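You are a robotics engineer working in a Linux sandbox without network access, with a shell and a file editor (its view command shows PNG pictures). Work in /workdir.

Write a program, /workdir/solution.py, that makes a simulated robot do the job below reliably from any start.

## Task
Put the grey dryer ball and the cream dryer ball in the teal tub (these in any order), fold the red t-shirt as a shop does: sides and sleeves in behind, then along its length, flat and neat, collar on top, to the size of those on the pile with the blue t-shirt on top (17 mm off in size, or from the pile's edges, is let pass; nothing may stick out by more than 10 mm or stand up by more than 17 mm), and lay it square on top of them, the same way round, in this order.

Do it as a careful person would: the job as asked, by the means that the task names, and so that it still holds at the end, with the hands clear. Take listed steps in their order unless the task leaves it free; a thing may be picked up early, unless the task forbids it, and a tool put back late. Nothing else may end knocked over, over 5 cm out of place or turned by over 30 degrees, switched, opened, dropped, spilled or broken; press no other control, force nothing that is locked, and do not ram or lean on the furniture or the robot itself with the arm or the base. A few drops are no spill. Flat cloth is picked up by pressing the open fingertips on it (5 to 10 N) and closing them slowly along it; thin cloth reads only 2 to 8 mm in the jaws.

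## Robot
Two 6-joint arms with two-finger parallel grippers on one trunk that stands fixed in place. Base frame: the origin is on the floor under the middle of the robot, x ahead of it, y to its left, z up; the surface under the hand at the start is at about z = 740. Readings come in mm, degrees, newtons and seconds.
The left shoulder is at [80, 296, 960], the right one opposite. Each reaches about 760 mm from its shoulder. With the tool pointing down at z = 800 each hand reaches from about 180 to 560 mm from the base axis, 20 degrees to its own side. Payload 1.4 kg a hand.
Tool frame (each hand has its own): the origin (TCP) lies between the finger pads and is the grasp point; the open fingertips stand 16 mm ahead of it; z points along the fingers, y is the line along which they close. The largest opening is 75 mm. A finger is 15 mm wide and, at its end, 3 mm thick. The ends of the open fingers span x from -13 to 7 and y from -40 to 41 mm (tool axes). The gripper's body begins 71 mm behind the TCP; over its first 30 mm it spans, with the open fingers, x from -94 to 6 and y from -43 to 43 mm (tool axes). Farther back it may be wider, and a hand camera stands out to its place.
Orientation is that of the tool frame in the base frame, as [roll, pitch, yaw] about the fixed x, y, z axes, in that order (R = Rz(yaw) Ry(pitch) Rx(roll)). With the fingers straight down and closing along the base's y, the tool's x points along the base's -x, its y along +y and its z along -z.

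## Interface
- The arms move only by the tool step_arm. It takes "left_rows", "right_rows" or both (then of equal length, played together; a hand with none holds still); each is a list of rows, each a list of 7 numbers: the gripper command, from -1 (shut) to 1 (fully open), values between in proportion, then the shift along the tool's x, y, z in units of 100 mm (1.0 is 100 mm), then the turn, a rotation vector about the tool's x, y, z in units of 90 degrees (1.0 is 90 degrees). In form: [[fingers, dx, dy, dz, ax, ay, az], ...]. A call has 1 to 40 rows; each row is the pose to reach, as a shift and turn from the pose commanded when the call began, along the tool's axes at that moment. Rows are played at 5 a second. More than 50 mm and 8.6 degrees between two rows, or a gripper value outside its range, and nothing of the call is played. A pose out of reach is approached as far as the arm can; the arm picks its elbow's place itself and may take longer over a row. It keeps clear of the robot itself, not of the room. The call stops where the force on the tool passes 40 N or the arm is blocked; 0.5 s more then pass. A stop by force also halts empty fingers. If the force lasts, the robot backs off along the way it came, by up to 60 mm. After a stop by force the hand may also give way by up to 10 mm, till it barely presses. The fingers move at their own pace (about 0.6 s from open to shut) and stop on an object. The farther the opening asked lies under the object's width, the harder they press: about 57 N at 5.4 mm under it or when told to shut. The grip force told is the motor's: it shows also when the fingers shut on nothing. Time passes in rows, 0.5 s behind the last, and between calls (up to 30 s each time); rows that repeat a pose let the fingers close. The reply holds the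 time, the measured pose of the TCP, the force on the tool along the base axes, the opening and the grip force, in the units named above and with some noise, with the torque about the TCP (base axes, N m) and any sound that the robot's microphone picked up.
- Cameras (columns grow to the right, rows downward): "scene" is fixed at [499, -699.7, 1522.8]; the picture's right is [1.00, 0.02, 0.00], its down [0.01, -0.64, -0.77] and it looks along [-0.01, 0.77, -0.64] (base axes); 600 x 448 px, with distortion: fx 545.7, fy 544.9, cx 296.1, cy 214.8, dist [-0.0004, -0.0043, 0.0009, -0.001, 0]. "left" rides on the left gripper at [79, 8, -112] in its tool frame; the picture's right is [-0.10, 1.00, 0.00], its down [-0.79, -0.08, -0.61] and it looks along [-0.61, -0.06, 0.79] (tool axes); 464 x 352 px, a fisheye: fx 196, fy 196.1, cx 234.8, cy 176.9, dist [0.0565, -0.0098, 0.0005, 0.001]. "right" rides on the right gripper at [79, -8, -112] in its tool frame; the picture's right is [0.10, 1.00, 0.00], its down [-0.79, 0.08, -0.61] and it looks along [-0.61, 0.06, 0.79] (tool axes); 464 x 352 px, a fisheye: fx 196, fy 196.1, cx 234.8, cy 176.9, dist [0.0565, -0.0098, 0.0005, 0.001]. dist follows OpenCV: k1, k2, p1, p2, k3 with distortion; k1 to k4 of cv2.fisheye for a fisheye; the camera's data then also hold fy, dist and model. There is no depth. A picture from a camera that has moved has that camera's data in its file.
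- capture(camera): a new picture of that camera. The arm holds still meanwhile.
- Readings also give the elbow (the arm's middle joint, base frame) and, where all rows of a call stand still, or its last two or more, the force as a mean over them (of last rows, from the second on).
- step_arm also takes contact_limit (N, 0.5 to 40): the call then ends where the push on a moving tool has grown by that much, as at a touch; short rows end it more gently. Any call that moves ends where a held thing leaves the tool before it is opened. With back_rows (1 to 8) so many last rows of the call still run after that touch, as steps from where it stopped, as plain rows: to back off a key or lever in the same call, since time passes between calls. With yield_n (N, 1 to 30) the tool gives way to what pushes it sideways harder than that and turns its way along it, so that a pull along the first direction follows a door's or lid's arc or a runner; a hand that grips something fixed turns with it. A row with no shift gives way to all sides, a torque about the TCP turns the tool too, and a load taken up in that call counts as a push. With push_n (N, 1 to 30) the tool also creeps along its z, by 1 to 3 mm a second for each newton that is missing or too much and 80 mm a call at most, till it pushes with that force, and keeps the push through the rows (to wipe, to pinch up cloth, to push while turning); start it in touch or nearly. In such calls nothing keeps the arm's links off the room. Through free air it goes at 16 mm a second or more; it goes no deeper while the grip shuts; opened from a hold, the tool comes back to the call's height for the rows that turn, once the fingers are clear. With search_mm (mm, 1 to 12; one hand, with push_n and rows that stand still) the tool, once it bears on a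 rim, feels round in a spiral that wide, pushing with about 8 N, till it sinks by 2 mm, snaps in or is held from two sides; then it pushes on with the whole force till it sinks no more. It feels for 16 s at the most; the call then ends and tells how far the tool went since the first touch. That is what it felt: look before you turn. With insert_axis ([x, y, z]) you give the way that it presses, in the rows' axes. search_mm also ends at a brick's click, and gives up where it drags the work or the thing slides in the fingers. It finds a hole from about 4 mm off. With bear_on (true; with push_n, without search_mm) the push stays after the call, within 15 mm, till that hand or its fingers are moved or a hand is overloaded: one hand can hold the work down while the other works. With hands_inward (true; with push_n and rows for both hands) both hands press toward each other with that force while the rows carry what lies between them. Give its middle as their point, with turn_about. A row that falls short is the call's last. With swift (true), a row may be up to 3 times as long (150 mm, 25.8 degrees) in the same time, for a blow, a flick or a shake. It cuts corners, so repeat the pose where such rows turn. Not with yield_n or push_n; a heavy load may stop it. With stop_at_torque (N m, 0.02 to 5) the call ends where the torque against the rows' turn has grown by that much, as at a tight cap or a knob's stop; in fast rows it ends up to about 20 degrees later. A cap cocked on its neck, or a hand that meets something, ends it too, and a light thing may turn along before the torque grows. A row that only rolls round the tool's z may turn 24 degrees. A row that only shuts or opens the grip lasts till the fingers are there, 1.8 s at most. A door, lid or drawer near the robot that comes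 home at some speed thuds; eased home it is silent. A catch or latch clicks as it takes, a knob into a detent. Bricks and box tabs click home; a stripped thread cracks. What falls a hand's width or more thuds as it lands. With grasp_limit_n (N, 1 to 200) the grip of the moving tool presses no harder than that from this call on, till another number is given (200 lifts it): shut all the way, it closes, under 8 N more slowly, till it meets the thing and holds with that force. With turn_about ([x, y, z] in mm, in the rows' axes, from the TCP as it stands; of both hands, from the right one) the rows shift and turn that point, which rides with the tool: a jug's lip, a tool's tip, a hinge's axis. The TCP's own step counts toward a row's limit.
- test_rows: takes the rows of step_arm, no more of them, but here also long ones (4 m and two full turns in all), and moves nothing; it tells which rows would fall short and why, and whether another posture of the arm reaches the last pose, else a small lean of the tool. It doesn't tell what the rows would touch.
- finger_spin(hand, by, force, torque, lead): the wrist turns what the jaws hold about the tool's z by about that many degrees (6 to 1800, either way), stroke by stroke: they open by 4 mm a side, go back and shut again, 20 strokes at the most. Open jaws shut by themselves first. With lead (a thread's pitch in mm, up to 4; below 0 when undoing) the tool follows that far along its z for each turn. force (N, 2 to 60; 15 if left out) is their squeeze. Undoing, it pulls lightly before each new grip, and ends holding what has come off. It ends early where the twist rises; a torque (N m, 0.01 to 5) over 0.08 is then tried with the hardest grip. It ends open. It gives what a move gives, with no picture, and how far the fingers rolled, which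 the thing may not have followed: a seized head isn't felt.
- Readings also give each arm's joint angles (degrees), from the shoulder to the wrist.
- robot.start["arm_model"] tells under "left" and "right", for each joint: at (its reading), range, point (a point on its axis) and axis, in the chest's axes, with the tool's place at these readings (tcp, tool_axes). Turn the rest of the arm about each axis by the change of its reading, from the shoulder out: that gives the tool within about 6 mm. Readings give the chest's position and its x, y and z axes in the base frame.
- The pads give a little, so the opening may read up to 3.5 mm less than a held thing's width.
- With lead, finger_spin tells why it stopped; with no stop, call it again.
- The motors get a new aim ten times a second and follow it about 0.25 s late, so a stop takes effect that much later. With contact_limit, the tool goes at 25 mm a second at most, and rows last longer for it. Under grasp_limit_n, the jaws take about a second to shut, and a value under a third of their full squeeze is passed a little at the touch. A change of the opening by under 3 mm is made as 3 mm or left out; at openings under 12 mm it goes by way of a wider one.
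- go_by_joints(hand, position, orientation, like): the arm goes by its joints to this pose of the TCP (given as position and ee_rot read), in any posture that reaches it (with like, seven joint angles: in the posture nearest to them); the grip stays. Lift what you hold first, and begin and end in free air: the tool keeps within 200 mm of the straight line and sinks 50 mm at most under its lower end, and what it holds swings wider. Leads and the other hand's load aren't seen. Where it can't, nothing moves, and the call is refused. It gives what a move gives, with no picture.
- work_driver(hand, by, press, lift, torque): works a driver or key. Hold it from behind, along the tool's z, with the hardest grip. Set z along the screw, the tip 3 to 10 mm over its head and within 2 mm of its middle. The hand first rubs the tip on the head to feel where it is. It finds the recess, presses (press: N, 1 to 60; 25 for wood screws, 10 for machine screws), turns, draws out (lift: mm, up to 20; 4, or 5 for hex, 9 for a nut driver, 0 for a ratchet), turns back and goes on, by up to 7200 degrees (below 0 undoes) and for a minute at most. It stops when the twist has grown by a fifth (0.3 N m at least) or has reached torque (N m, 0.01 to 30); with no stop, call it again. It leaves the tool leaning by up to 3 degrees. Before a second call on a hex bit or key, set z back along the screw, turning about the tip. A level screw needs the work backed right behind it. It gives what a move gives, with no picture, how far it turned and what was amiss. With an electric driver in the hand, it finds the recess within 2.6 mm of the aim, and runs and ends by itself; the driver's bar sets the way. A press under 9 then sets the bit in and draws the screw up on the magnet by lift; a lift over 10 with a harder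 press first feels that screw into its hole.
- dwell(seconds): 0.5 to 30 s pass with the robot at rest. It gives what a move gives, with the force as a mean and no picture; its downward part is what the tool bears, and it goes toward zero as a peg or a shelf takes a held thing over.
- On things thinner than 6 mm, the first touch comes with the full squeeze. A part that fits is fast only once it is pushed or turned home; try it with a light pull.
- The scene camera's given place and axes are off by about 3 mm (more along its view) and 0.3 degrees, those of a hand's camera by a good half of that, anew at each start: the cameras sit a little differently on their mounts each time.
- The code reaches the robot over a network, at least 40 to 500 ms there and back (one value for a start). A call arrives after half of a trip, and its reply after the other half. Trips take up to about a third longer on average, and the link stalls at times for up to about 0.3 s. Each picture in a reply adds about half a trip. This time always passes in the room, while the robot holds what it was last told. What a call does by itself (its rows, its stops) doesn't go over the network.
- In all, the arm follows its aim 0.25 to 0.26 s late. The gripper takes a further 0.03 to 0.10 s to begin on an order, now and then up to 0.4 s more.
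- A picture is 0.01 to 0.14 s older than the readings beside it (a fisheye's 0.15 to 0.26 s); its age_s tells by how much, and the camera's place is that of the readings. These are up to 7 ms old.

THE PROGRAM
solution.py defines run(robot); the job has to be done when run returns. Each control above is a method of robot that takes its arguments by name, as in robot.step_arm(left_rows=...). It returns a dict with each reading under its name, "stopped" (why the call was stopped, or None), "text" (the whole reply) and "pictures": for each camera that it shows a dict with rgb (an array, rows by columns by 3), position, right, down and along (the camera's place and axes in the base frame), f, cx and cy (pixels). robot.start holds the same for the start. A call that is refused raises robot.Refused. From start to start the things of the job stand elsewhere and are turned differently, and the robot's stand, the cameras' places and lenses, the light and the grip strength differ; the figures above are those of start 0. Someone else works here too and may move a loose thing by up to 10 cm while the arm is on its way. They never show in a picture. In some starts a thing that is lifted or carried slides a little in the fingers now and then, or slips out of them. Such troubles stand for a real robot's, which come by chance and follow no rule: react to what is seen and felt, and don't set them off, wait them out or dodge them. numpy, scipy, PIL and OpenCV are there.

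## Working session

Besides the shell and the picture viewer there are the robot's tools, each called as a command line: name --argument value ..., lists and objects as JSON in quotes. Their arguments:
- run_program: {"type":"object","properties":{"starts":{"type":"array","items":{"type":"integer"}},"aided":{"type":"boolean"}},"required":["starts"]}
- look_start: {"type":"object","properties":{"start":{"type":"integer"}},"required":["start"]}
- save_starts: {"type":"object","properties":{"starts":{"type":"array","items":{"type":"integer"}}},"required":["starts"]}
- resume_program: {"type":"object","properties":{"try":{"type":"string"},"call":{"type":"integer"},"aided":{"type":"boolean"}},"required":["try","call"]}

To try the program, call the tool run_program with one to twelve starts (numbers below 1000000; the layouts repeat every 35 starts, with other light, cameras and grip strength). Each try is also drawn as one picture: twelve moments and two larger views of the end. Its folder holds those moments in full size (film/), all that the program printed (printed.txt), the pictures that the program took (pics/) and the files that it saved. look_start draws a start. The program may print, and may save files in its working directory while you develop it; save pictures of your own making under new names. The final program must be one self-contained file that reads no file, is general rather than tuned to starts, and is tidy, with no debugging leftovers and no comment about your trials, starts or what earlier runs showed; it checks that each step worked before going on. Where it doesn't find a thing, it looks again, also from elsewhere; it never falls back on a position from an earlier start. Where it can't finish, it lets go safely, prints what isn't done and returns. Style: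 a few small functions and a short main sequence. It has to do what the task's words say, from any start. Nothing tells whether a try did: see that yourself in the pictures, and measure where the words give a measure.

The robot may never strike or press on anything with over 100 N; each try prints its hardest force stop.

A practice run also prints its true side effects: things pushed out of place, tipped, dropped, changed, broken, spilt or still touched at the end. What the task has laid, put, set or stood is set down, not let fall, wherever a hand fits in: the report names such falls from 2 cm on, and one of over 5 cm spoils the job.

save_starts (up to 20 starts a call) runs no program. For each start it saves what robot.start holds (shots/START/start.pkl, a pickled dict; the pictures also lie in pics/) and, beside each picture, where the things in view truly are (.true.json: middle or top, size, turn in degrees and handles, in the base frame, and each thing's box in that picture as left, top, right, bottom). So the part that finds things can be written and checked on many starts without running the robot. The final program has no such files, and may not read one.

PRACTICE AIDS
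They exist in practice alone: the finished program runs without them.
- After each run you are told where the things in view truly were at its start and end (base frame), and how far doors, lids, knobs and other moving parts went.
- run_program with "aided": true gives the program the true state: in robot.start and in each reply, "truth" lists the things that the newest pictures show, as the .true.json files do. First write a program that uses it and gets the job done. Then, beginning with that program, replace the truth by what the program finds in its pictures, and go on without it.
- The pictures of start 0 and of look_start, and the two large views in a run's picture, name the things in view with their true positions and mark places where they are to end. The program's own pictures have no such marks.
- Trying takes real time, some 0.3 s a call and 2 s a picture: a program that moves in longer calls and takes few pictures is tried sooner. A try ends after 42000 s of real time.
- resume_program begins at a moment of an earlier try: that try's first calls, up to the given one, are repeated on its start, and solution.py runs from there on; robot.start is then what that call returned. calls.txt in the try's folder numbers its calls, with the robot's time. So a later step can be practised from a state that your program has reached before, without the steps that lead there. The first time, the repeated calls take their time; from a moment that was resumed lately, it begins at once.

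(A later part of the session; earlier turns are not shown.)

View /workdir/v/a.png

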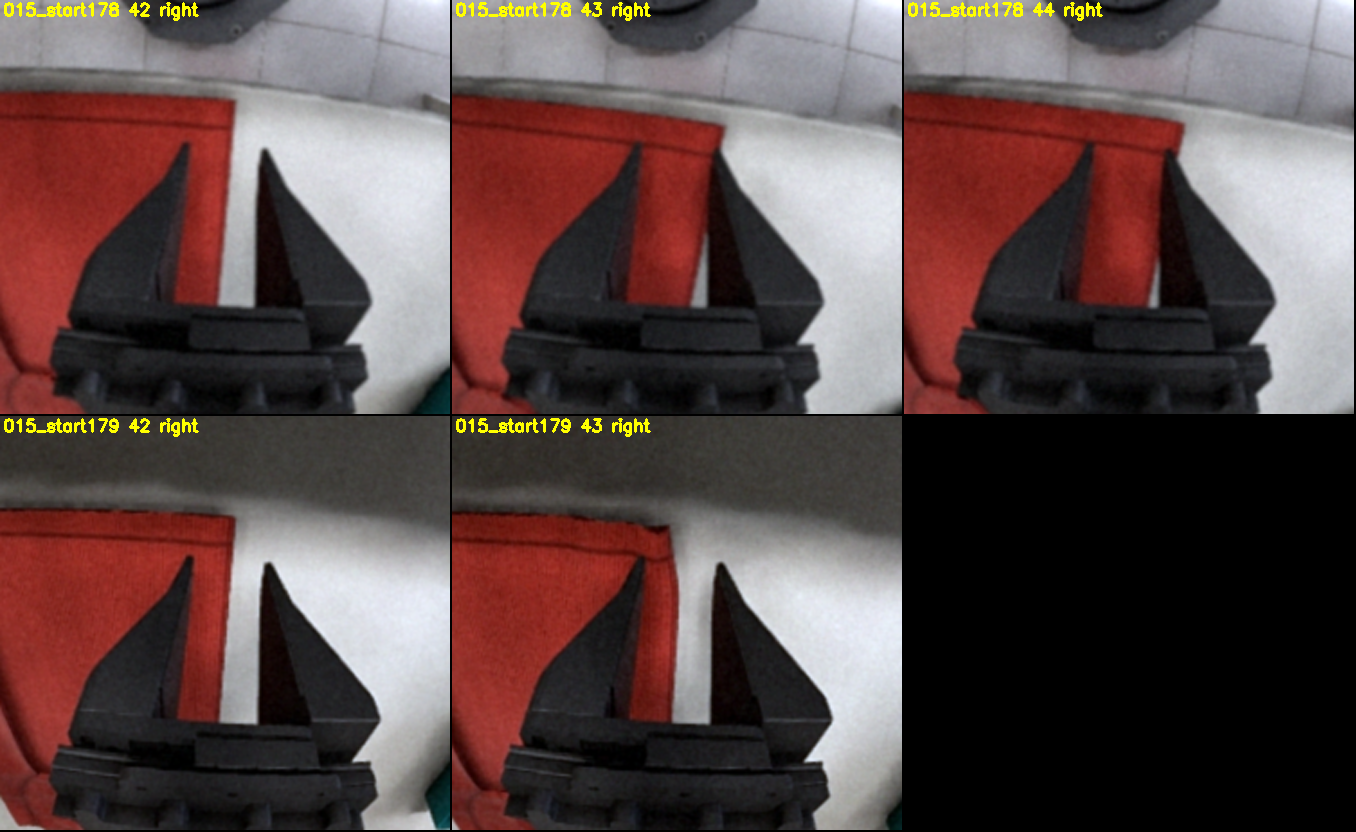

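```bash
cd /workdir; for s in 177 178 179 180 183 184 187 188 190 191 196 201; do echo "$s $(sed -n '/== balls/,/== flat/p' runs/015_start$s/log.txt | grep '^  ball\|^  shape teal' | sed 's/  */ /g; s/ 765.5\]//; s/ball//; s/shape teal/T/; s/\.[0-9]* / /g' | tr -d '\n' | cut -c1-330)"; done; echo; for s in 177 179 180 183 184 187 188 190 191 196 201; do echo "$s $(sed -n '/== length/,/== behind/p' runs/015_start$s/log.txt | grep '^  local\|held\|carry' | sed 's/  */ /g; s/tilt.*//; s/.*carry.play//; s/rot.*F/F/; s/array//g' | tr -d '\n' | cut -c1-330)"; done; grep -h "^cal" runs/015_start*/log.txt | awk 'NR%3==0{printf "%s/%s ", $2, $3}'
```

```text
177  T [418 329 0.2] 274 T [423 331 -0.3] 486  None 0.58  None 0.58  [357 220 0.94  [359 220 0.95 T [426 333 -0.2] 278 T [423 331 -0.5] 488  [469 327 0.97  None 0.58  [ 494 -377 0.8  [ 497 -378 0.94  [419 -18 1.0 T [416 334 2.2] 268 T [424 331 -0.4] 486  [372 328 0.99  [469 328 0.97
178  T [517 377 3.2] 264 T [523 381 -0.7] 488  None 0.58  None 0.58  [415 251 0.92  [411 254 0.92 T [513 382 -0.7] 272 T [522 381 -0.7] 490  [565 377 0.98  None 0.58  [ 611 -272 0.81  [ 609 -273 0.93  [422 25 0.99 T [517 384 3.1] 272 T [523 381 -1.1] 482  [470 373 0.99  [565 376 0.97
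179  T [421 378 -0.1] 212 T [420 380 -0.1] 490  None 0.58  None 0.58  [ 460 -362 0.82  [ 460 -362 0.92  [426 22 1.0 T [423 383 -0.2] 280 T [420 380 -0.2] 486  [467 376 0.99  None 0.58  [224 240 0.66  [222 248 0.62 T [412 382 0.9] 260 T [421 380 -0.3] 486  [468 376 0.99  [375 376 0.96
180  T [419 430 1.5] 278 T [423 432 -0.7] 484  None 0.58  None 0.58  [387 299 0.84  [385 300 0.9 T [413 434 -0.5] 278 T [423 432 -0.7] 484  [459 427 0.97  None 0.58  [ 493 -278 0.77  [ 493 -271 0.93  [422 46 0.99 T [416 435 2.1] 254 T [423 432 -0.9] 488  [375 429 0.99  [459 428 0.97
183  T [423 382 5.5] 220 T [422 381 -0.3] 482  None 0.58  None 0.58  [377 249 0.89  [371 246 0.96 T [423 382 -0.2] 292 T [423 381 -0.5] 484  [467 377 0.95  None 0.58  None 0.62  [ 503 -300 0.89  [ 502 -300 0.93  [421 16 0.99 T [415 382 0.7] 256 T [422 381 -0.5] 486  [374 378 0.99  [467 377 0.97
184  T [469 381 -0 ] 284 T [471 382 -0.4] 486  None 0.58  None 0.58  [415 260 0.89  [414 261 0.95 T [472 384 -0.2] 286 T [470 382 -0.4] 482  [518 379 0.97  None 0.58  [ 618 -264 0.86  [ 620 -269 0.91  [421 13 0.99 T [463 387 2 ] 256 T [471 383 -0.6] 488  [421 384 0.99  [518 378 0.98
187  T [523 397 0.8] 200 T [521 383 0.2] 458  None 0.58  None 0.58  [ 681 -265 0.79  [ 688 -262 0.83  [428 26 0.99 T [510 384 -0.3] 284 T [522 382 -0.2] 488  [553 379 0.99  None 0.58  None 0.62  None 0.62  None 0.62  None 0.62  None 0.62  [476 271 0.82  [477 268 0.79 T [513 385 1.7] 262 T [522 382 -0.4] 486  [553 379 0.99  [473 380 
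188  T [426 297 -0.3] 210 T [422 283 -0.1] 458  None 0.58  None 0.58  [ 613 -301 0.89  [ 613 -306 0.91  [433 -40 0.99 T [424 282 0.1] 286 T [421 282 -0 ] 490  [456 290 0.97  None 0.58  [290 156 0.84  [286 152 0.8 T [415 284 4.1] 268 T [421 281 -0.3] 490  [456 289 0.98  [373 280 0.96
190  T [528 271 -2.1] 196 T [524 281 -0.5] 488  None 0.58  None 0.58  [353 160 0.92  [345 161 0.95 T [529 283 -0.1] 284 T [524 281 -0.1] 480  [574 276 0.98  None 0.58  [ 697 -444 0.77  [ 689 -434 0.83  [421 -53 1.0 T [516 283 1.4] 212 T [524 281 -0.4] 488  [478 281 0.98  [574 277 0.98
191  T [420 325 0 ] 220 T [421 332 -0.3] 486  None 0.58  None 0.58  [309 192 0.87  [306 193 0.96 T [421 333 -0.1] 296 T [420 332 -0.2] 486  [463 328 0.97  None 0.58  [ 480 -383 0.69  [ 477 -379 0.93  [419 -13 1.0 T [413 334 2 ] 258 T [420 333 -0.4] 486  [368 329 0.99  [463 329 0.98
196  T [470 274 -0.9] 194 T [471 283 -0.4] 486  None 0.58  None 0.58  [ 395 -295 0.89  [ 394 -301 0.93  [424 -45 0.99 T [456 284 -0.3] 282 T [471 283 -0.1] 490  [481 275 0.99  None 0.58  [369 171 0.76  [366 171 0.84 T [463 285 3.5] 268 T [471 283 -0.3] 488  [481 275 0.99  [425 281 0.97
201  T [463 330 0.8] 276 T [471 332 -0.4] 490  None 0.58  None 0.58  [ 398 -241 0.85  [ 401 -239 0.92  [423 -15 0.99 T [473 334 -0.2] 292 T [471 332 -0.4] 488  [500 329 0.99  None 0.58  [368 188 0.79  [372 188 0.9 T [465 336 3.6] 264 T [471 332 -0.7] 490  [501 328 0.99  [425 330 0.98

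177  local left [-0.3 -7.5 0. ] 154  local right [-1.5 -1. 0. ] 162  held {'left': ([409.4, -75.6]), 'right': ([406.3, 71.7])} l at [602.2 91.1 772.7] err [-0.8 -2.9 2.7] F [-12.2 2.9 1.2] w 2.2 r at [592.9 -67.2 773. ] err [-2.3 1.9 3. ] F [-12.4 -1.8 1.6] w 2.4
179  local left [-7. 0.8 0. ] 168  local right [-4.9 13.5 0. ] 148  held {'left': ([403.2, -75.2]), 'right': ([408.4, 77. ])} l at [589.7 65.7 777. ] err [ 1.9 -5.6 7. ] F [-9.6 2.6 1.9] w 2.2 r at [604.3 -95.7 767.5] err [-1.3 0.3 -2.5] F [-1.3 0.7 1.4] w 2.2
180  local left [ 11.6 -16.7 0. ] 134  local right [13.7 -7.1 0. ] 154  held {'left': ([406. , -73.9]), 'right': ([406. , 72.1])} l at [592.1 107.5 770.1] err [-1.9 -2.4 0.1] F [-9. 1.7 0.9] w 2.2 r at [578.6 -48.6 772.6] err [-2.2 2.9 2.6] F [-9.9 -2.9 1.8] w 2.6
183  local left [ -7.1 -11.5 0. ] 154  local right [-0.8 0.6 0. ] 156  held {'left': ([405.9, -69.5]), 'right': ([407.2, 72.4])} l at [598.1 81.2 772.8] err [-1.4 -2.8 2.8] F [-8.3 0.9 1. ] w 2.2 r at [596. -78. 772.4] err [-1.3 1.9 2.4] F [-9.5 -1.3 0.7] w 2.4
184  local left [ -3.9 -10.9 0. ] 152  local right [-1.5 -2.8 0. ] 164  held {'left': ([405.9, -74.1]), 'right': ([405.4, 73.1])} l at [586.9 89.5 770.5] err [-2.5 -1.8 0.5] F [-8.8 2.2 1.6] w 2.2 r at [583.1 -76.5 772.9] err [-1.3 1.2 2.9] F [-8.2 -3.1 1.3] w 2.5
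187  local left [-3.6 -8.9 0. ] 156  local right [-2.7 2.4 0. ] 160  held {'left': ([405.7, -73.3]), 'right': ([406.4, 72.6])} l at [610.9 94.3 771.2] err [1. 0.2 1.2] F [-10.8 2.8 2.3] w 2.2 r at [615.8 -66. 773. ] err [-1.7 1.6 3. ] F [-14.5 -4. 1.5] w 2.2
188  local left [5.1 3.3 0. ] 162  local right [ 1. 14. 0.] 142  held {'left': ([406.3, -71.8]), 'right': ([405.4, 72.6])} l at [594.8 74.6 770.5] err [-0.9 -2. 0.5] F [-9.7 2.9 2.8] w 2.1 r at [598. -82.2 771.2] err [-0. 1.6 1.2] F [-8.7 -2.3 1.2] w 2.3
190  local left [19.1 8.7 0. ] 150  local right [13.1 14.1 0. ] 132  held {'right': ([409.2, 75.5])} local left [20.9 1.6 0. ] 140  held {'right': ([409.2, 75.5])} local left [18.3 2.3 0. ] 144  held {'right': ([409.2, 75.5]), 'left': ([412. , -77.1])} l at [596.9 78.5 771.6] err [-1.4 -1.7 1.6] F [-9.5 2.8 1.9] w 2.1 r at [594.7 -8
191  local left [ -7. -12.8 0. ] 156  local right [-4.3 2.1 0. ] 162  held {'left': ([409.3, -73.2]), 'right': ([407.8, 72.1])} l at [606.1 94.7 772.7] err [-3.5 -0.9 2.7] F [-10.6 1.8 1.7] w 2.2 r at [600.9 -64.7 771.2] err [-1.9 0.7 1.2] F [-11. -2.9 1.5] w 2.5
196  local left [1.6 3.3 0. ] 164  local right [-3.3 13.1 0. ] 152  held {'left': ([407.4, -72.2]), 'right': ([405.3, 73.2])} l at [594.8 72.9 764.3] err [ 0.9 -3.6 2.3] F [-10.5 3.8 2.1] w 2.7 r at [588. -81.7 765.2] err [-1.3 3.1 3.2] F [-8.2 -4. 1.6] w 3.9
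201  local left [-3.9 -7.7 0. ] 156  local right [-4.4 -0.6 0. ] 164  held {'left': ([407. , -75.7]), 'right': ([403.2, 72.6])} l at [596.6 98.3 780.2] err [-1.8 -1.1 0.2] F [-9.9 2.5 0.9] w 2.2 r at [591. -66. 782.6] err [-2.1 -1. 2.6] F [-1.7 -0.1 1.1] w 2.2
16/66.0 16/61.0 16/66.7 16/60.1 16/87.4 16/62.1 16/63.4 16/56.9 16/44.4 16/68.9 16/53.3 16/41.6 
```

```bash
cd /workdir && ls && cat build.sh && wc -l src/* && cat src/0_dev.py src/1_var.py src/a_geo.py
```

```text
build.sh
calan.py
calan2.py
calfit.pkl
dev
fr.py
kin.py
log.txt
old
outline.py
pics
runs
shots
solution.py
src
src_010
src_011
src_012
src_013
src_014
src_015
start0
tmp
tools.py
v
#!/bin/sh
cd /workdir/src && cat 0_dev.py 1_var.py a_geo.py b_see.py c_arm.py d_cal.py e_ball.py f_fold.py g_run.py > ../solution.py
   28 src/0_dev.py
   18 src/1_var.py
  133 src/a_geo.py
  213 src/b_see.py
  206 src/c_arm.py
  140 src/d_cal.py
  119 src/e_ball.py
  349 src/f_fold.py
   39 src/g_run.py
 1245 total
import time, pickle, sys
import numpy as np
np.set_printoptions(precision=1, suppress=True, linewidth=200)
LOG = open("log.txt", "w")
T0 = time.time()
STATE = dict(n=0, truth={}, tag="", clock=0)
def log(*a): print(*a, file=LOG, flush=True)
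def trace(rig, reply, paths):
    STATE["clock"] = reply["clock"]
    tag = "/".join(sys._getframe(i).f_code.co_name for i in (3, 2))
    extra = [l[:220] for l in reply["text"].split("\n") if not l.startswith(("clock", "left_", "right_", "chest", "stops so")) and "joints allow" not in l]
    if extra: log("  TEXT", tag, extra)
    for h in paths:
        a = rig.arm[h]; p, R = a.pose(a.q, a.fix)
        log(f"[{reply['clock']:.1f}|{time.time()-T0:.0f}] {tag} {h[0]} at {p} err {p - a.aim[0]} rot {angles(R @ a.aim[1].T)} F {a.force} w {a.width}")
def keep(rig, camera, picture, reply):
    STATE["n"] += 1
    STATE["truth"].update({t["name"]: t for t in reply.get("truth") or [] if "top" not in t})
    tag = sys._getframe(2).f_code.co_name
    if tag == "look_down": tag = sys._getframe(3).f_code.co_name
    log("  pic", STATE["n"], camera, tag, STATE["tag"])
    pickle.dump(dict(picture, rgb=np.clip(picture["rgb"] * 160, 0, 255).astype(np.uint8), camera=camera, tag=tag, stage=STATE["tag"], truth=dict(STATE["truth"])), open(f"p{STATE['n']:03d}.pkl", "wb"))
def stage(tag):
    STATE["tag"] = tag; log("==", tag, f"[{STATE['clock']:.1f}|{time.time()-T0:.0f}]")
def report(rig, look=True):
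    if look: rig.look("scene")
    t = STATE["truth"].get("red t-shirt", {})
    log("TRUTH", STATE["tag"], {k: v for k, v in t.items() if k not in ("name", "box")})
LAYOUTS = {0: [274, 79, 383, -317], 1: [175, 29, 288, -333], 2: [174, -20, 286, -370], 3: [274, 29, 385, -367], 4: [175, 29, 279, -367], 5: [174, 79, 287, -266], 6: [224, 29, 336, -343], 7: [224, 79, 334, -280], 8: [174, 29, 279, -341], 9: [224, 29, 338, -333], 10: [224, -20, 335, -366], 11: [174, -70, 280, -444], 12: [274, 29, 381, -299], 13: [174, -70, 293, -447], 14: [274, -120, 391, -489], 15: [274, -70, 390, -438], 16: [174, -20, 289, -389], 17: [224, -70, 336, -433], 18: [274, 29, 396, -331], 19: [174, 79, 288, -283], 20: [174, -20, 284, -393], 21: [224, -70, 335, -480], 22: [224, -70, 328, -426], 23: [174, -20, 283, -366], 24: [174, -20, 297, -371], 25: [224, 29, 338, -333], 26: [225, -20, 336, -424], 27: [224, -70, 333, -407], 28: [224, -20, 338, -383], 29: [174, -120, 287, -531], 30: [224, -70, 335, -468], 31: [274, -70, 388, -433], 32: [274, 29, 388, -341], 33: [274, -20, 384, -412], 34: [224, 79, 340, -261]}
BASE = dict(near_line=84, far_line=99, slant=40, bite=32, back_x=225, cap=110, sweep=12, spread=8, line=190, land=30, twist=0,
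            near_enough=[0, (5, 5, 2.5), (7, 7, 3.5)], press=4, press_u=110, press_yaw=0, slip=None)
VARIANTS = {
    2: dict(slant=60, press=2.5), 3: dict(slant=24, press=6), 4: dict(cap=90, press=4, press_yaw=-90), 5: dict(cap=130, press=2.5, press_yaw=-90),
    8: dict(slant=60, spread=11, press=6, press_yaw=-90), 9: dict(slant=24, spread=11, press=4), 12: dict(back_x=240, press=2.5, twist=3), 13: dict(slant=24, cap=90, press=6, twist=3),
    15: dict(bite=28, sweep=4, press=4, twist=3), 16: dict(slant=60, bite=28, press=4, press_u=80), 21: dict(land=22, press=4, press_u=135), 26: dict(slant=24, land=40, press=8),
}
V = dict(BASE)
def choose(shirt, pile, rig):
    k = min(VARIANTS or [0], key=lambda k: np.linalg.norm(np.r_[shirt[:2], pile[:2]] + [0, 0, -2, 4] - LAYOUTS[k]))
    V.update(VARIANTS.get(k, {})); log("V", k, VARIANTS.get(k), V); log("FIX", {h: a.fix.round(3).tolist() for h, a in rig.arm.items()})
    stage("balls")
def sabotage(paths, what, side):
    if V["slip"] and V["slip"][0] == what:
        _, role, at = V["slip"]; V["slip"] = None
        hand = role if what == "length" else HAND[side if role == "far" else -side]
        paths[hand] = paths[hand][:at] + [(p, R, 14) for p, R, _ in paths[hand][at:at + 4]] + paths[hand][at + 4:]
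import cv2
import numpy as np
from scipy.optimize import least_squares
from scipy.spatial import cKDTree
from scipy.spatial.transform import Rotation

SIDE = {"left": 1, "right": -1}
HAND = {1: "left", -1: "right"}
TABLE = 740.0
UP = np.array([0.0, 0.0, 1.0])
TIP = np.array([-3.0, 0.0, 16.0])        # middle of the fingertips in the tool frame
WRIST = np.array([44.0, 0.0, 166.3])     # the TCP seen from the wrist, in tool axes
CAMERA = np.array([90.0, 0.0, -138.0])   # a hand's camera seen from the fingertips, in tool axes
BALL = 25.5                              # radius of a dryer ball


class Trouble(Exception):
    """A step cannot be finished."""


# ---------------------------------------------------------------- geometry

def turn(axis, degrees):
    c, s = np.cos(np.radians(degrees)), np.sin(np.radians(degrees))
    return np.array({"x": [[1, 0, 0], [0, c, -s], [0, s, c]],
                     "y": [[c, 0, s], [0, 1, 0], [-s, 0, c]],
                     "z": [[c, -s, 0], [s, c, 0], [0, 0, 1]]}[axis])


def rotvec(v):
    return Rotation.from_rotvec(v, degrees=True).as_matrix()


def angles(R):
    return Rotation.from_matrix(R).as_rotvec(degrees=True)


def unit(v):
    return v / (np.linalg.norm(v, axis=-1, keepdims=True) + 1e-9)


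def heading(degrees):
    return turn("z", degrees)[:, 0]


def point(xy, z):
    xy = np.asarray(xy, float)[..., :2]
    return np.concatenate([xy, np.full(xy.shape[:-1] + (1,), z)], -1)


def place(frame, uw, z=TABLE):
    """Base coordinates of points given along and across a frame (x, y, yaw) on the table."""
    return point(np.asarray(uw, float) @ turn("z", frame[2])[:2, :2].T + frame[:2], z)


def local(frame, xy):
    return (np.asarray(xy, float)[..., :2] - frame[:2]) @ turn("z", frame[2])[:2, :2]


def shifted(frame, u=0.0, w=0.0, yaw=0.0):
    return np.array([*place(frame, [u, w])[:2], frame[2] + yaw])


def gap(p, frame, size):
    """How far points lie outside an oblong; below zero inside it."""
    beyond = abs(local(frame, p)) - np.array(size) / 2
    return np.linalg.norm(np.maximum(beyond, 0), axis=-1) + np.minimum(beyond.max(-1), 0)


def attitude(yaw=0.0, lean=0.0, toward=None):
    """Fingers down with the camera behind as seen along yaw, then leant to point toward a bearing."""
    toward = yaw if toward is None else toward
    return turn("z", toward) @ turn("y", -lean) @ turn("z", yaw - toward) @ np.diag([-1.0, 1.0, -1.0])


def bearing(hand, p):
    return np.degrees(np.arctan2(p[1] - 300 * SIDE[hand], p[0] - 60))


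def radius(hand, p):
    return np.hypot(p[0] - 60, p[1] - 300 * SIDE[hand])


def chain(hand, q):
    """Fingertip place and attitude at these joint angles, and a point on and the direction of each joint's axis."""
    base = np.array([60.0, 300 * SIDE[hand], 960.0])
    R1 = turn("z", q[0])
    R2 = R1 @ turn("y", q[1])
    R3 = R2 @ turn("y", q[2] - 90)
    R4 = R3 @ turn("y", q[3])
    R = R4 @ turn("z", q[4]) @ turn("y", 90) @ turn("z", q[5])
    shoulder = base + R1 @ [20, 0, 0]
    elbow = shoulder + R2 @ [0, 0, 264]
    fore = elbow + R3 @ [245, 0, 60]
    wrist = fore + R4 @ [74, 0, 0]
    return (wrist + R @ (WRIST + TIP), R, np.array([base, shoulder, elbow, fore, wrist, wrist]),
            np.array([UP, R1[:, 1], R1[:, 1], R1[:, 1], R4[:, 2], R[:, 2]]))


def solve(hand, tip, R):
    """The joint angles for a fingertip pose."""
    d = np.asarray(tip, float) - R @ (WRIST + TIP) - [60, 300 * SIDE[hand], 960]
    pan = np.degrees(np.arctan2(d[1], d[0]))
    M = turn("z", -pan) @ R
    dip = np.arctan2(-M[2, 2], M[0, 2])
    a, b = np.hypot(d[0], d[1]) - 20 - 74 * np.cos(dip), d[2] + 74 * np.sin(dip)
    bend = np.arccos(np.clip((a * a + b * b - 264 ** 2 - 252.24 ** 2) / (2 * 264 * 252.24), -1, 1))
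    lift = np.degrees(np.arctan2(a, b) - np.arctan2(252.24 * np.sin(bend), 264 + 252.24 * np.cos(bend)))
    elbow = np.degrees(bend) + 13.76
    back = np.array([-np.sin(dip), 0, -np.cos(dip)])
    return np.array([pan, lift, elbow, np.degrees(dip) - lift - elbow + 90, np.degrees(np.arcsin(M[1, 2])),
                     np.degrees(np.arctan2(-M[:, 1] @ back, M[:, 0] @ back))])


def between(a, b, t):
    return a[0] + (b[0] - a[0]) * t, a[1] @ rotvec(angles(a[1].T @ b[1]) * t)


def glide(start, tip=None, R=None, opening=None, step=40.0):
    """Even steps (fingertip place, attitude, opening) from one state of a hand to another."""
    end = (start[0] if tip is None else np.asarray(tip, float), start[1] if R is None else R,
           start[2] if opening is None else opening)
    way, turning = np.linalg.norm(end[0] - start[0]), np.linalg.norm(angles(start[1].T @ end[1]))
    n = int(max(way / step, turning / 7.5, (way + 0.28 * turning) / 47)) + 1
    return [(*between(start, end, t), start[2] + (end[2] - start[2]) * t) for t in np.arange(1, n + 1) / n]


def swing(hand, start, tip, R, opening=None):
    """Like glide, but with the joints turning evenly."""
    q0, q1 = solve(hand, *start[:2]), solve(hand, tip, R)
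    n = int(max(abs(q1 - q0).max() / 6, np.linalg.norm(tip - start[0]) / 40)) + 1
    return [(*chain(hand, q0 + (q1 - q0) * t)[:2], start[2] if opening is None else opening) for t in np.arange(1, n + 1) / n]
```

```bash
cd /workdir && cat src/b_see.py
```

```text
# ---------------------------------------------------------------- pictures

# Outlines of a finger and of the gripper's body in a hand's picture, in pixels from the fingertip.
FINGER = np.array([[6, -6], [-6, -6], [-54, 40], [-92, 86], [-70, 125], [16, 125]])
PALM = np.array([[-118, 88], [118, 88], [118, 150], [70, 220], [-70, 220], [-118, 150]])


def project(picture, points):
    x, y, z = np.moveaxis((np.asarray(points, float) - picture["position"]) @ picture["axes"].T, -1, 0)
    k = picture["dist"]
    if picture["model"] == "fisheye":
        r = np.hypot(x, y) + 1e-9
        t = np.arctan2(r, z)
        s = t * (1 + t * t * (k[0] + t * t * (k[1] + t * t * (k[2] + t * t * k[3])))) / r
        u, v = x * s, y * s
    else:
        x, y = x / z, y / z
        r2 = x * x + y * y
        s = 1 + r2 * (k[0] + r2 * (k[1] + r2 * k[4]))
        u = x * s + 2 * k[2] * x * y + k[3] * (r2 + 2 * x * x)
        v = y * s + 2 * k[3] * x * y + k[2] * (r2 + 2 * y * y)
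    return np.stack([picture["cx"] + picture["f"] * u, picture["cy"] + picture["fy"] * v], -1)


def sample(picture, points):
    """The colours at a two-dimensional array of points; black outside the picture."""
    return cv2.remap(picture["rgb"], project(picture, points).astype(np.float32), None, cv2.INTER_LINEAR)


def lattice(centre, reach, step, z):
    ticks = np.arange(-reach, reach + step / 2, step)
    return point(np.stack(np.meshgrid(centre[0] + ticks, centre[1] + ticks, indexing="ij"), -1), z)


def develop(raw):
    """A picture with its colours scaled so that the bare table is white."""
    picture = dict(raw, position=np.array(raw["position"], float),
                   axes=np.array([raw["right"], raw["down"], raw["along"]], float),
                   rgb=cv2.GaussianBlur(raw["rgb"].astype(np.float32), (0, 0), 0.6))
    seen = sample(picture, lattice((520, 0), 600, 12, TABLE)[25:75]).reshape(-1, 3)
    pale = seen[(seen.min(1) > 0.5 * seen.max(1)) & (seen.max(1) > 50) & (seen.max(1) < 250)]
    white = np.median(pale[pale.sum(1) >= np.percentile(pale.sum(1), 30)], 0) if len(pale) > 20 else np.full(3, 170)
    picture["rgb"] /= white.astype(np.float32)
    return picture


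def hide_gripper(picture, tip, R, width, with_ball):
    """Paint a hand's own fingers, and a ball between them, black in its camera's picture."""
    scale = picture["f"] / 196
    middle, left, right = project(picture, [tip + R[:, 1] * width * s / 2 for s in (0, -1, 1)])
    shapes = [left + FINGER * scale, right + FINGER * [-scale, scale], middle + PALM * scale]
    for shape in shapes:
        cv2.fillPoly(picture["rgb"], [shape.astype(np.int32)], 0)
    if with_ball:
        cv2.circle(picture["rgb"], tuple(int(v) for v in project(picture, tip - R[:, 2] * 9)), int(46 * scale), 0, -1)


def tint(rgb, name):
    """Above zero where the colour is the named one; "pale" is grey, cream or white."""
    r, g, b = np.moveaxis(rgb, -1, 0)

    def over(x, y):
        return (x - y) / (x + y + 0.06)

    if name == "red":
        return np.minimum(over(r, g) - 0.27, 0.45 - over(g, b))
    if name == "blue":
        return np.minimum(over(b, r) - 0.25, over(b, g) - 0.11)
    if name == "teal":
        return np.minimum(over(g, r) - 0.25, 0.11 - over(b, g))
    if name == "yellow":
        return np.minimum(over(g, b) - 0.3, 0.3 - over(r, g))
    return np.minimum.reduce([0.15 - abs(over(r, g)), 0.22 - abs(over(g, b)), g - 0.13])


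def border(picture, colour, centre, reach, z):
    """Points (x, y) and outward normals on the visible border of a coloured thing that lies at height z."""
    step = max(1.0, reach / 220)
    grid = lattice(centre, reach, step, z)
    rgb = sample(picture, grid)
    mask = (tint(rgb, colour) > 0).astype(np.uint8)
    loops = [c for c in cv2.findContours(mask, cv2.RETR_EXTERNAL, cv2.CHAIN_APPROX_NONE)[0]
             if cv2.contourArea(c) * step ** 2 > 600]
    if not loops:
        return np.zeros((0, 4))
    cells = np.vstack(loops)[:, 0, ::-1]
    filled = cv2.GaussianBlur(cv2.drawContours(mask * 0, loops, -1, 1, -1).astype(np.float32), (0, 0), 2.5 / step)
    normals = -unit(np.stack(np.gradient(filled), -1)[tuple(cells.T)])
    beyond = np.round(cells + normals * 6 / step).astype(int)
    clear = ((beyond >= 0) & (beyond < len(grid))).all(1)
    clear[clear] = rgb[tuple(beyond[clear].T)].max(1) > 0.17
    return np.hstack([grid[tuple(cells.T)][:, :2] + normals * step / 2, normals])[clear]


def rim(polygon):
    """Points and outward normals along a clockwise polygon."""
    sides = [(a, b, int(np.linalg.norm(b - a) / 2) + 1) for a, b in zip(polygon, np.roll(polygon, -1, 0))]
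    return np.array([[*(a + (b - a) * (i + 0.5) / n), *unit(np.array([a[1] - b[1], b[0] - a[0]]))]
                     for a, b, n in sides for i in range(n)])


def oblong(length, width):
    return rim(np.array([[-1, -1], [-1, 1], [1, 1], [1, -1]]) * [length / 2, width / 2])


def mirrored(left, right):
    return rim(np.vstack([left, right[::-1] * [1, -1]]))


def local_border(frame, edge):
    return np.hstack([local(frame, edge), local([0, 0, frame[2]], edge[:, 2:])])


def pair(edge, model, frame, gate):
    """Which border points lie near a model's rim, and the rim points that they belong to."""
    weights = [1, 1, gate * 0.7, gate * 0.7]
    distance, nearest = cKDTree(model * weights).query(local_border(frame, edge) * weights)
    return distance < gate, model[nearest[distance < gate]]


def fit(edge, model, frame, gates=(60, 40, 25, 14, 8), stiff=0.01):
    """The frame at which a model's rim lies best on a border, and how many of its millimetres are then borne out."""
    frame = np.array(frame, float)
    if len(edge) < 15:
        return frame, 0
    for gate in gates:
        near, partners = pair(edge, model, frame, gate)
        if near.sum() < 15:
            return frame, 0
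        start = frame

        def misfit(f):
            gaps = ((local(f, edge[near]) - partners[:, :2]) * partners[:, 2:]).sum(1)
            return np.r_[gaps, (f - start) * [0.3, 0.3, 0.3 + stiff * len(gaps)]]

        frame = least_squares(misfit, frame, loss="soft_l1", f_scale=gate / 6, max_nfev=6).x
    return frame, 2 * len(np.unique(partners, axis=0))


def best_fit(edge, model, near):
    """Like fit, but also begun from the middle of the border, turned in several ways."""
    if len(edge) < 40:
        return near, 0
    middle, offset = np.percentile(edge[:, :2], [5, 95], axis=0).mean(0), (model.min(0) + model.max(0))[:2] / -2
    starts = [near] + [shifted([*middle, near[2] + yaw], *offset) for yaw in (0, 45, 90, -45)]
    return max((fit(edge, model, start) for start in starts), key=lambda f: f[1])


def roundness(picture, centres, margin):
    """From 0 to 1: how well a dryer ball at each of the centres explains the picture."""
    along = centres - picture["position"]
    across = unit(np.cross(along, [1.0, 0.01, 0.0]))
    size = BALL / np.sqrt(1 - BALL ** 2 / (along ** 2).sum(1))[:, None, None]
    phase = np.radians(np.arange(0, 360, 15))[:, None]

    def ring(scale, ahead=0.0):
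        spokes = np.cos(phase + ahead) * across[:, None] + np.sin(phase + ahead) * np.cross(unit(along), across)[:, None]
        return sample(picture, centres[:, None] + spokes * size * scale)

    def contrast(a, b):
        ratio = np.log((a + 0.06) / (b + 0.06))
        return ((ratio - 0.7 * ratio.mean(-1, keepdims=True)) ** 2).sum(-1)

    outer = ring(1 + margin)
    radial, sideways = contrast(ring(1 - margin), outer), contrast(ring(1, -margin), ring(1, margin))
    filled = (tint(np.hstack([ring(0.35), ring(0.7)]), "pale") > 0).mean(1)
    return filled * ((outer.max(-1) > 0.02) * (radial - sideways) / (radial + sideways + 0.001)).mean(1)


def find_ball(picture, centre, reach, admit, least=0.58):
    """The centre of a dryer ball within reach of a place and where admit allows it, or None."""
    def scores(centre, reach, step, margin):
        grid = lattice(centre, reach, step, TABLE + BALL)
        centres = grid[(tint(sample(picture, grid), "pale") > 0) & (abs(grid[..., 0] - 500) < 310) & admit(grid)]
        parts = [roundness(picture, centres[i:i + 8000], margin) for i in range(0, len(centres), 8000)]
        return centres, np.concatenate(parts + [[]])

    centres, coarse = scores(centre, reach, 5, 0.18)
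    ball = None
    for _ in range(6):
        if not len(centres):
            break
        p, best = centres[coarse.argmax()], coarse.max()
        others = np.linalg.norm(centres - p, axis=1) > 25
        centres, coarse = centres[others], coarse[others]
        for finer in ((6, 1.5, 0.12), (1.5, 0.5, 0.08)):
            near, fine = scores(p, *finer)
            p, best = near[fine.argmax()], max(best, fine.max())
        if best > least:
            ball, least = p, best
    log("  ball", ball, round(least, 2))  # dev
    return ball


def find_shape(picture, colour, model, z, near, reach):
    """The frame of a thing of this colour and rim within reach of a frame, or None."""
    frame, support = best_fit(border(picture, colour, near, reach, z), model, near)
    log("  shape", colour, frame, support)  # dev
    return frame if support > 0.55 * len(model) else None


def find_packet(picture, frame, z):
    """The folded shirt's frame (at the middle of its fold, pointing to the open end) and its size; or None."""
    edge = border(picture, "red", place(frame, [110, 0]), 260, z)
    if len(edge) < 200:
        return None
    v = np.array([*np.percentile(edge[:, :2], [5, 95], axis=0).mean(0), frame[2], 220, 188])
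    for scale in (20, 4):
        v = least_squares(lambda v: gap(edge, v[:3], v[3:]), v, loss="soft_l1", f_scale=scale, max_nfev=30).x
    frame = shifted(v[:3], -v[3] / 2)
    log("  packet", frame, v[3:], "tips", np.percentile(local(frame, edge), [0.3, 99.7], axis=0).T.ravel())  # dev
    return frame, v[3:]
```

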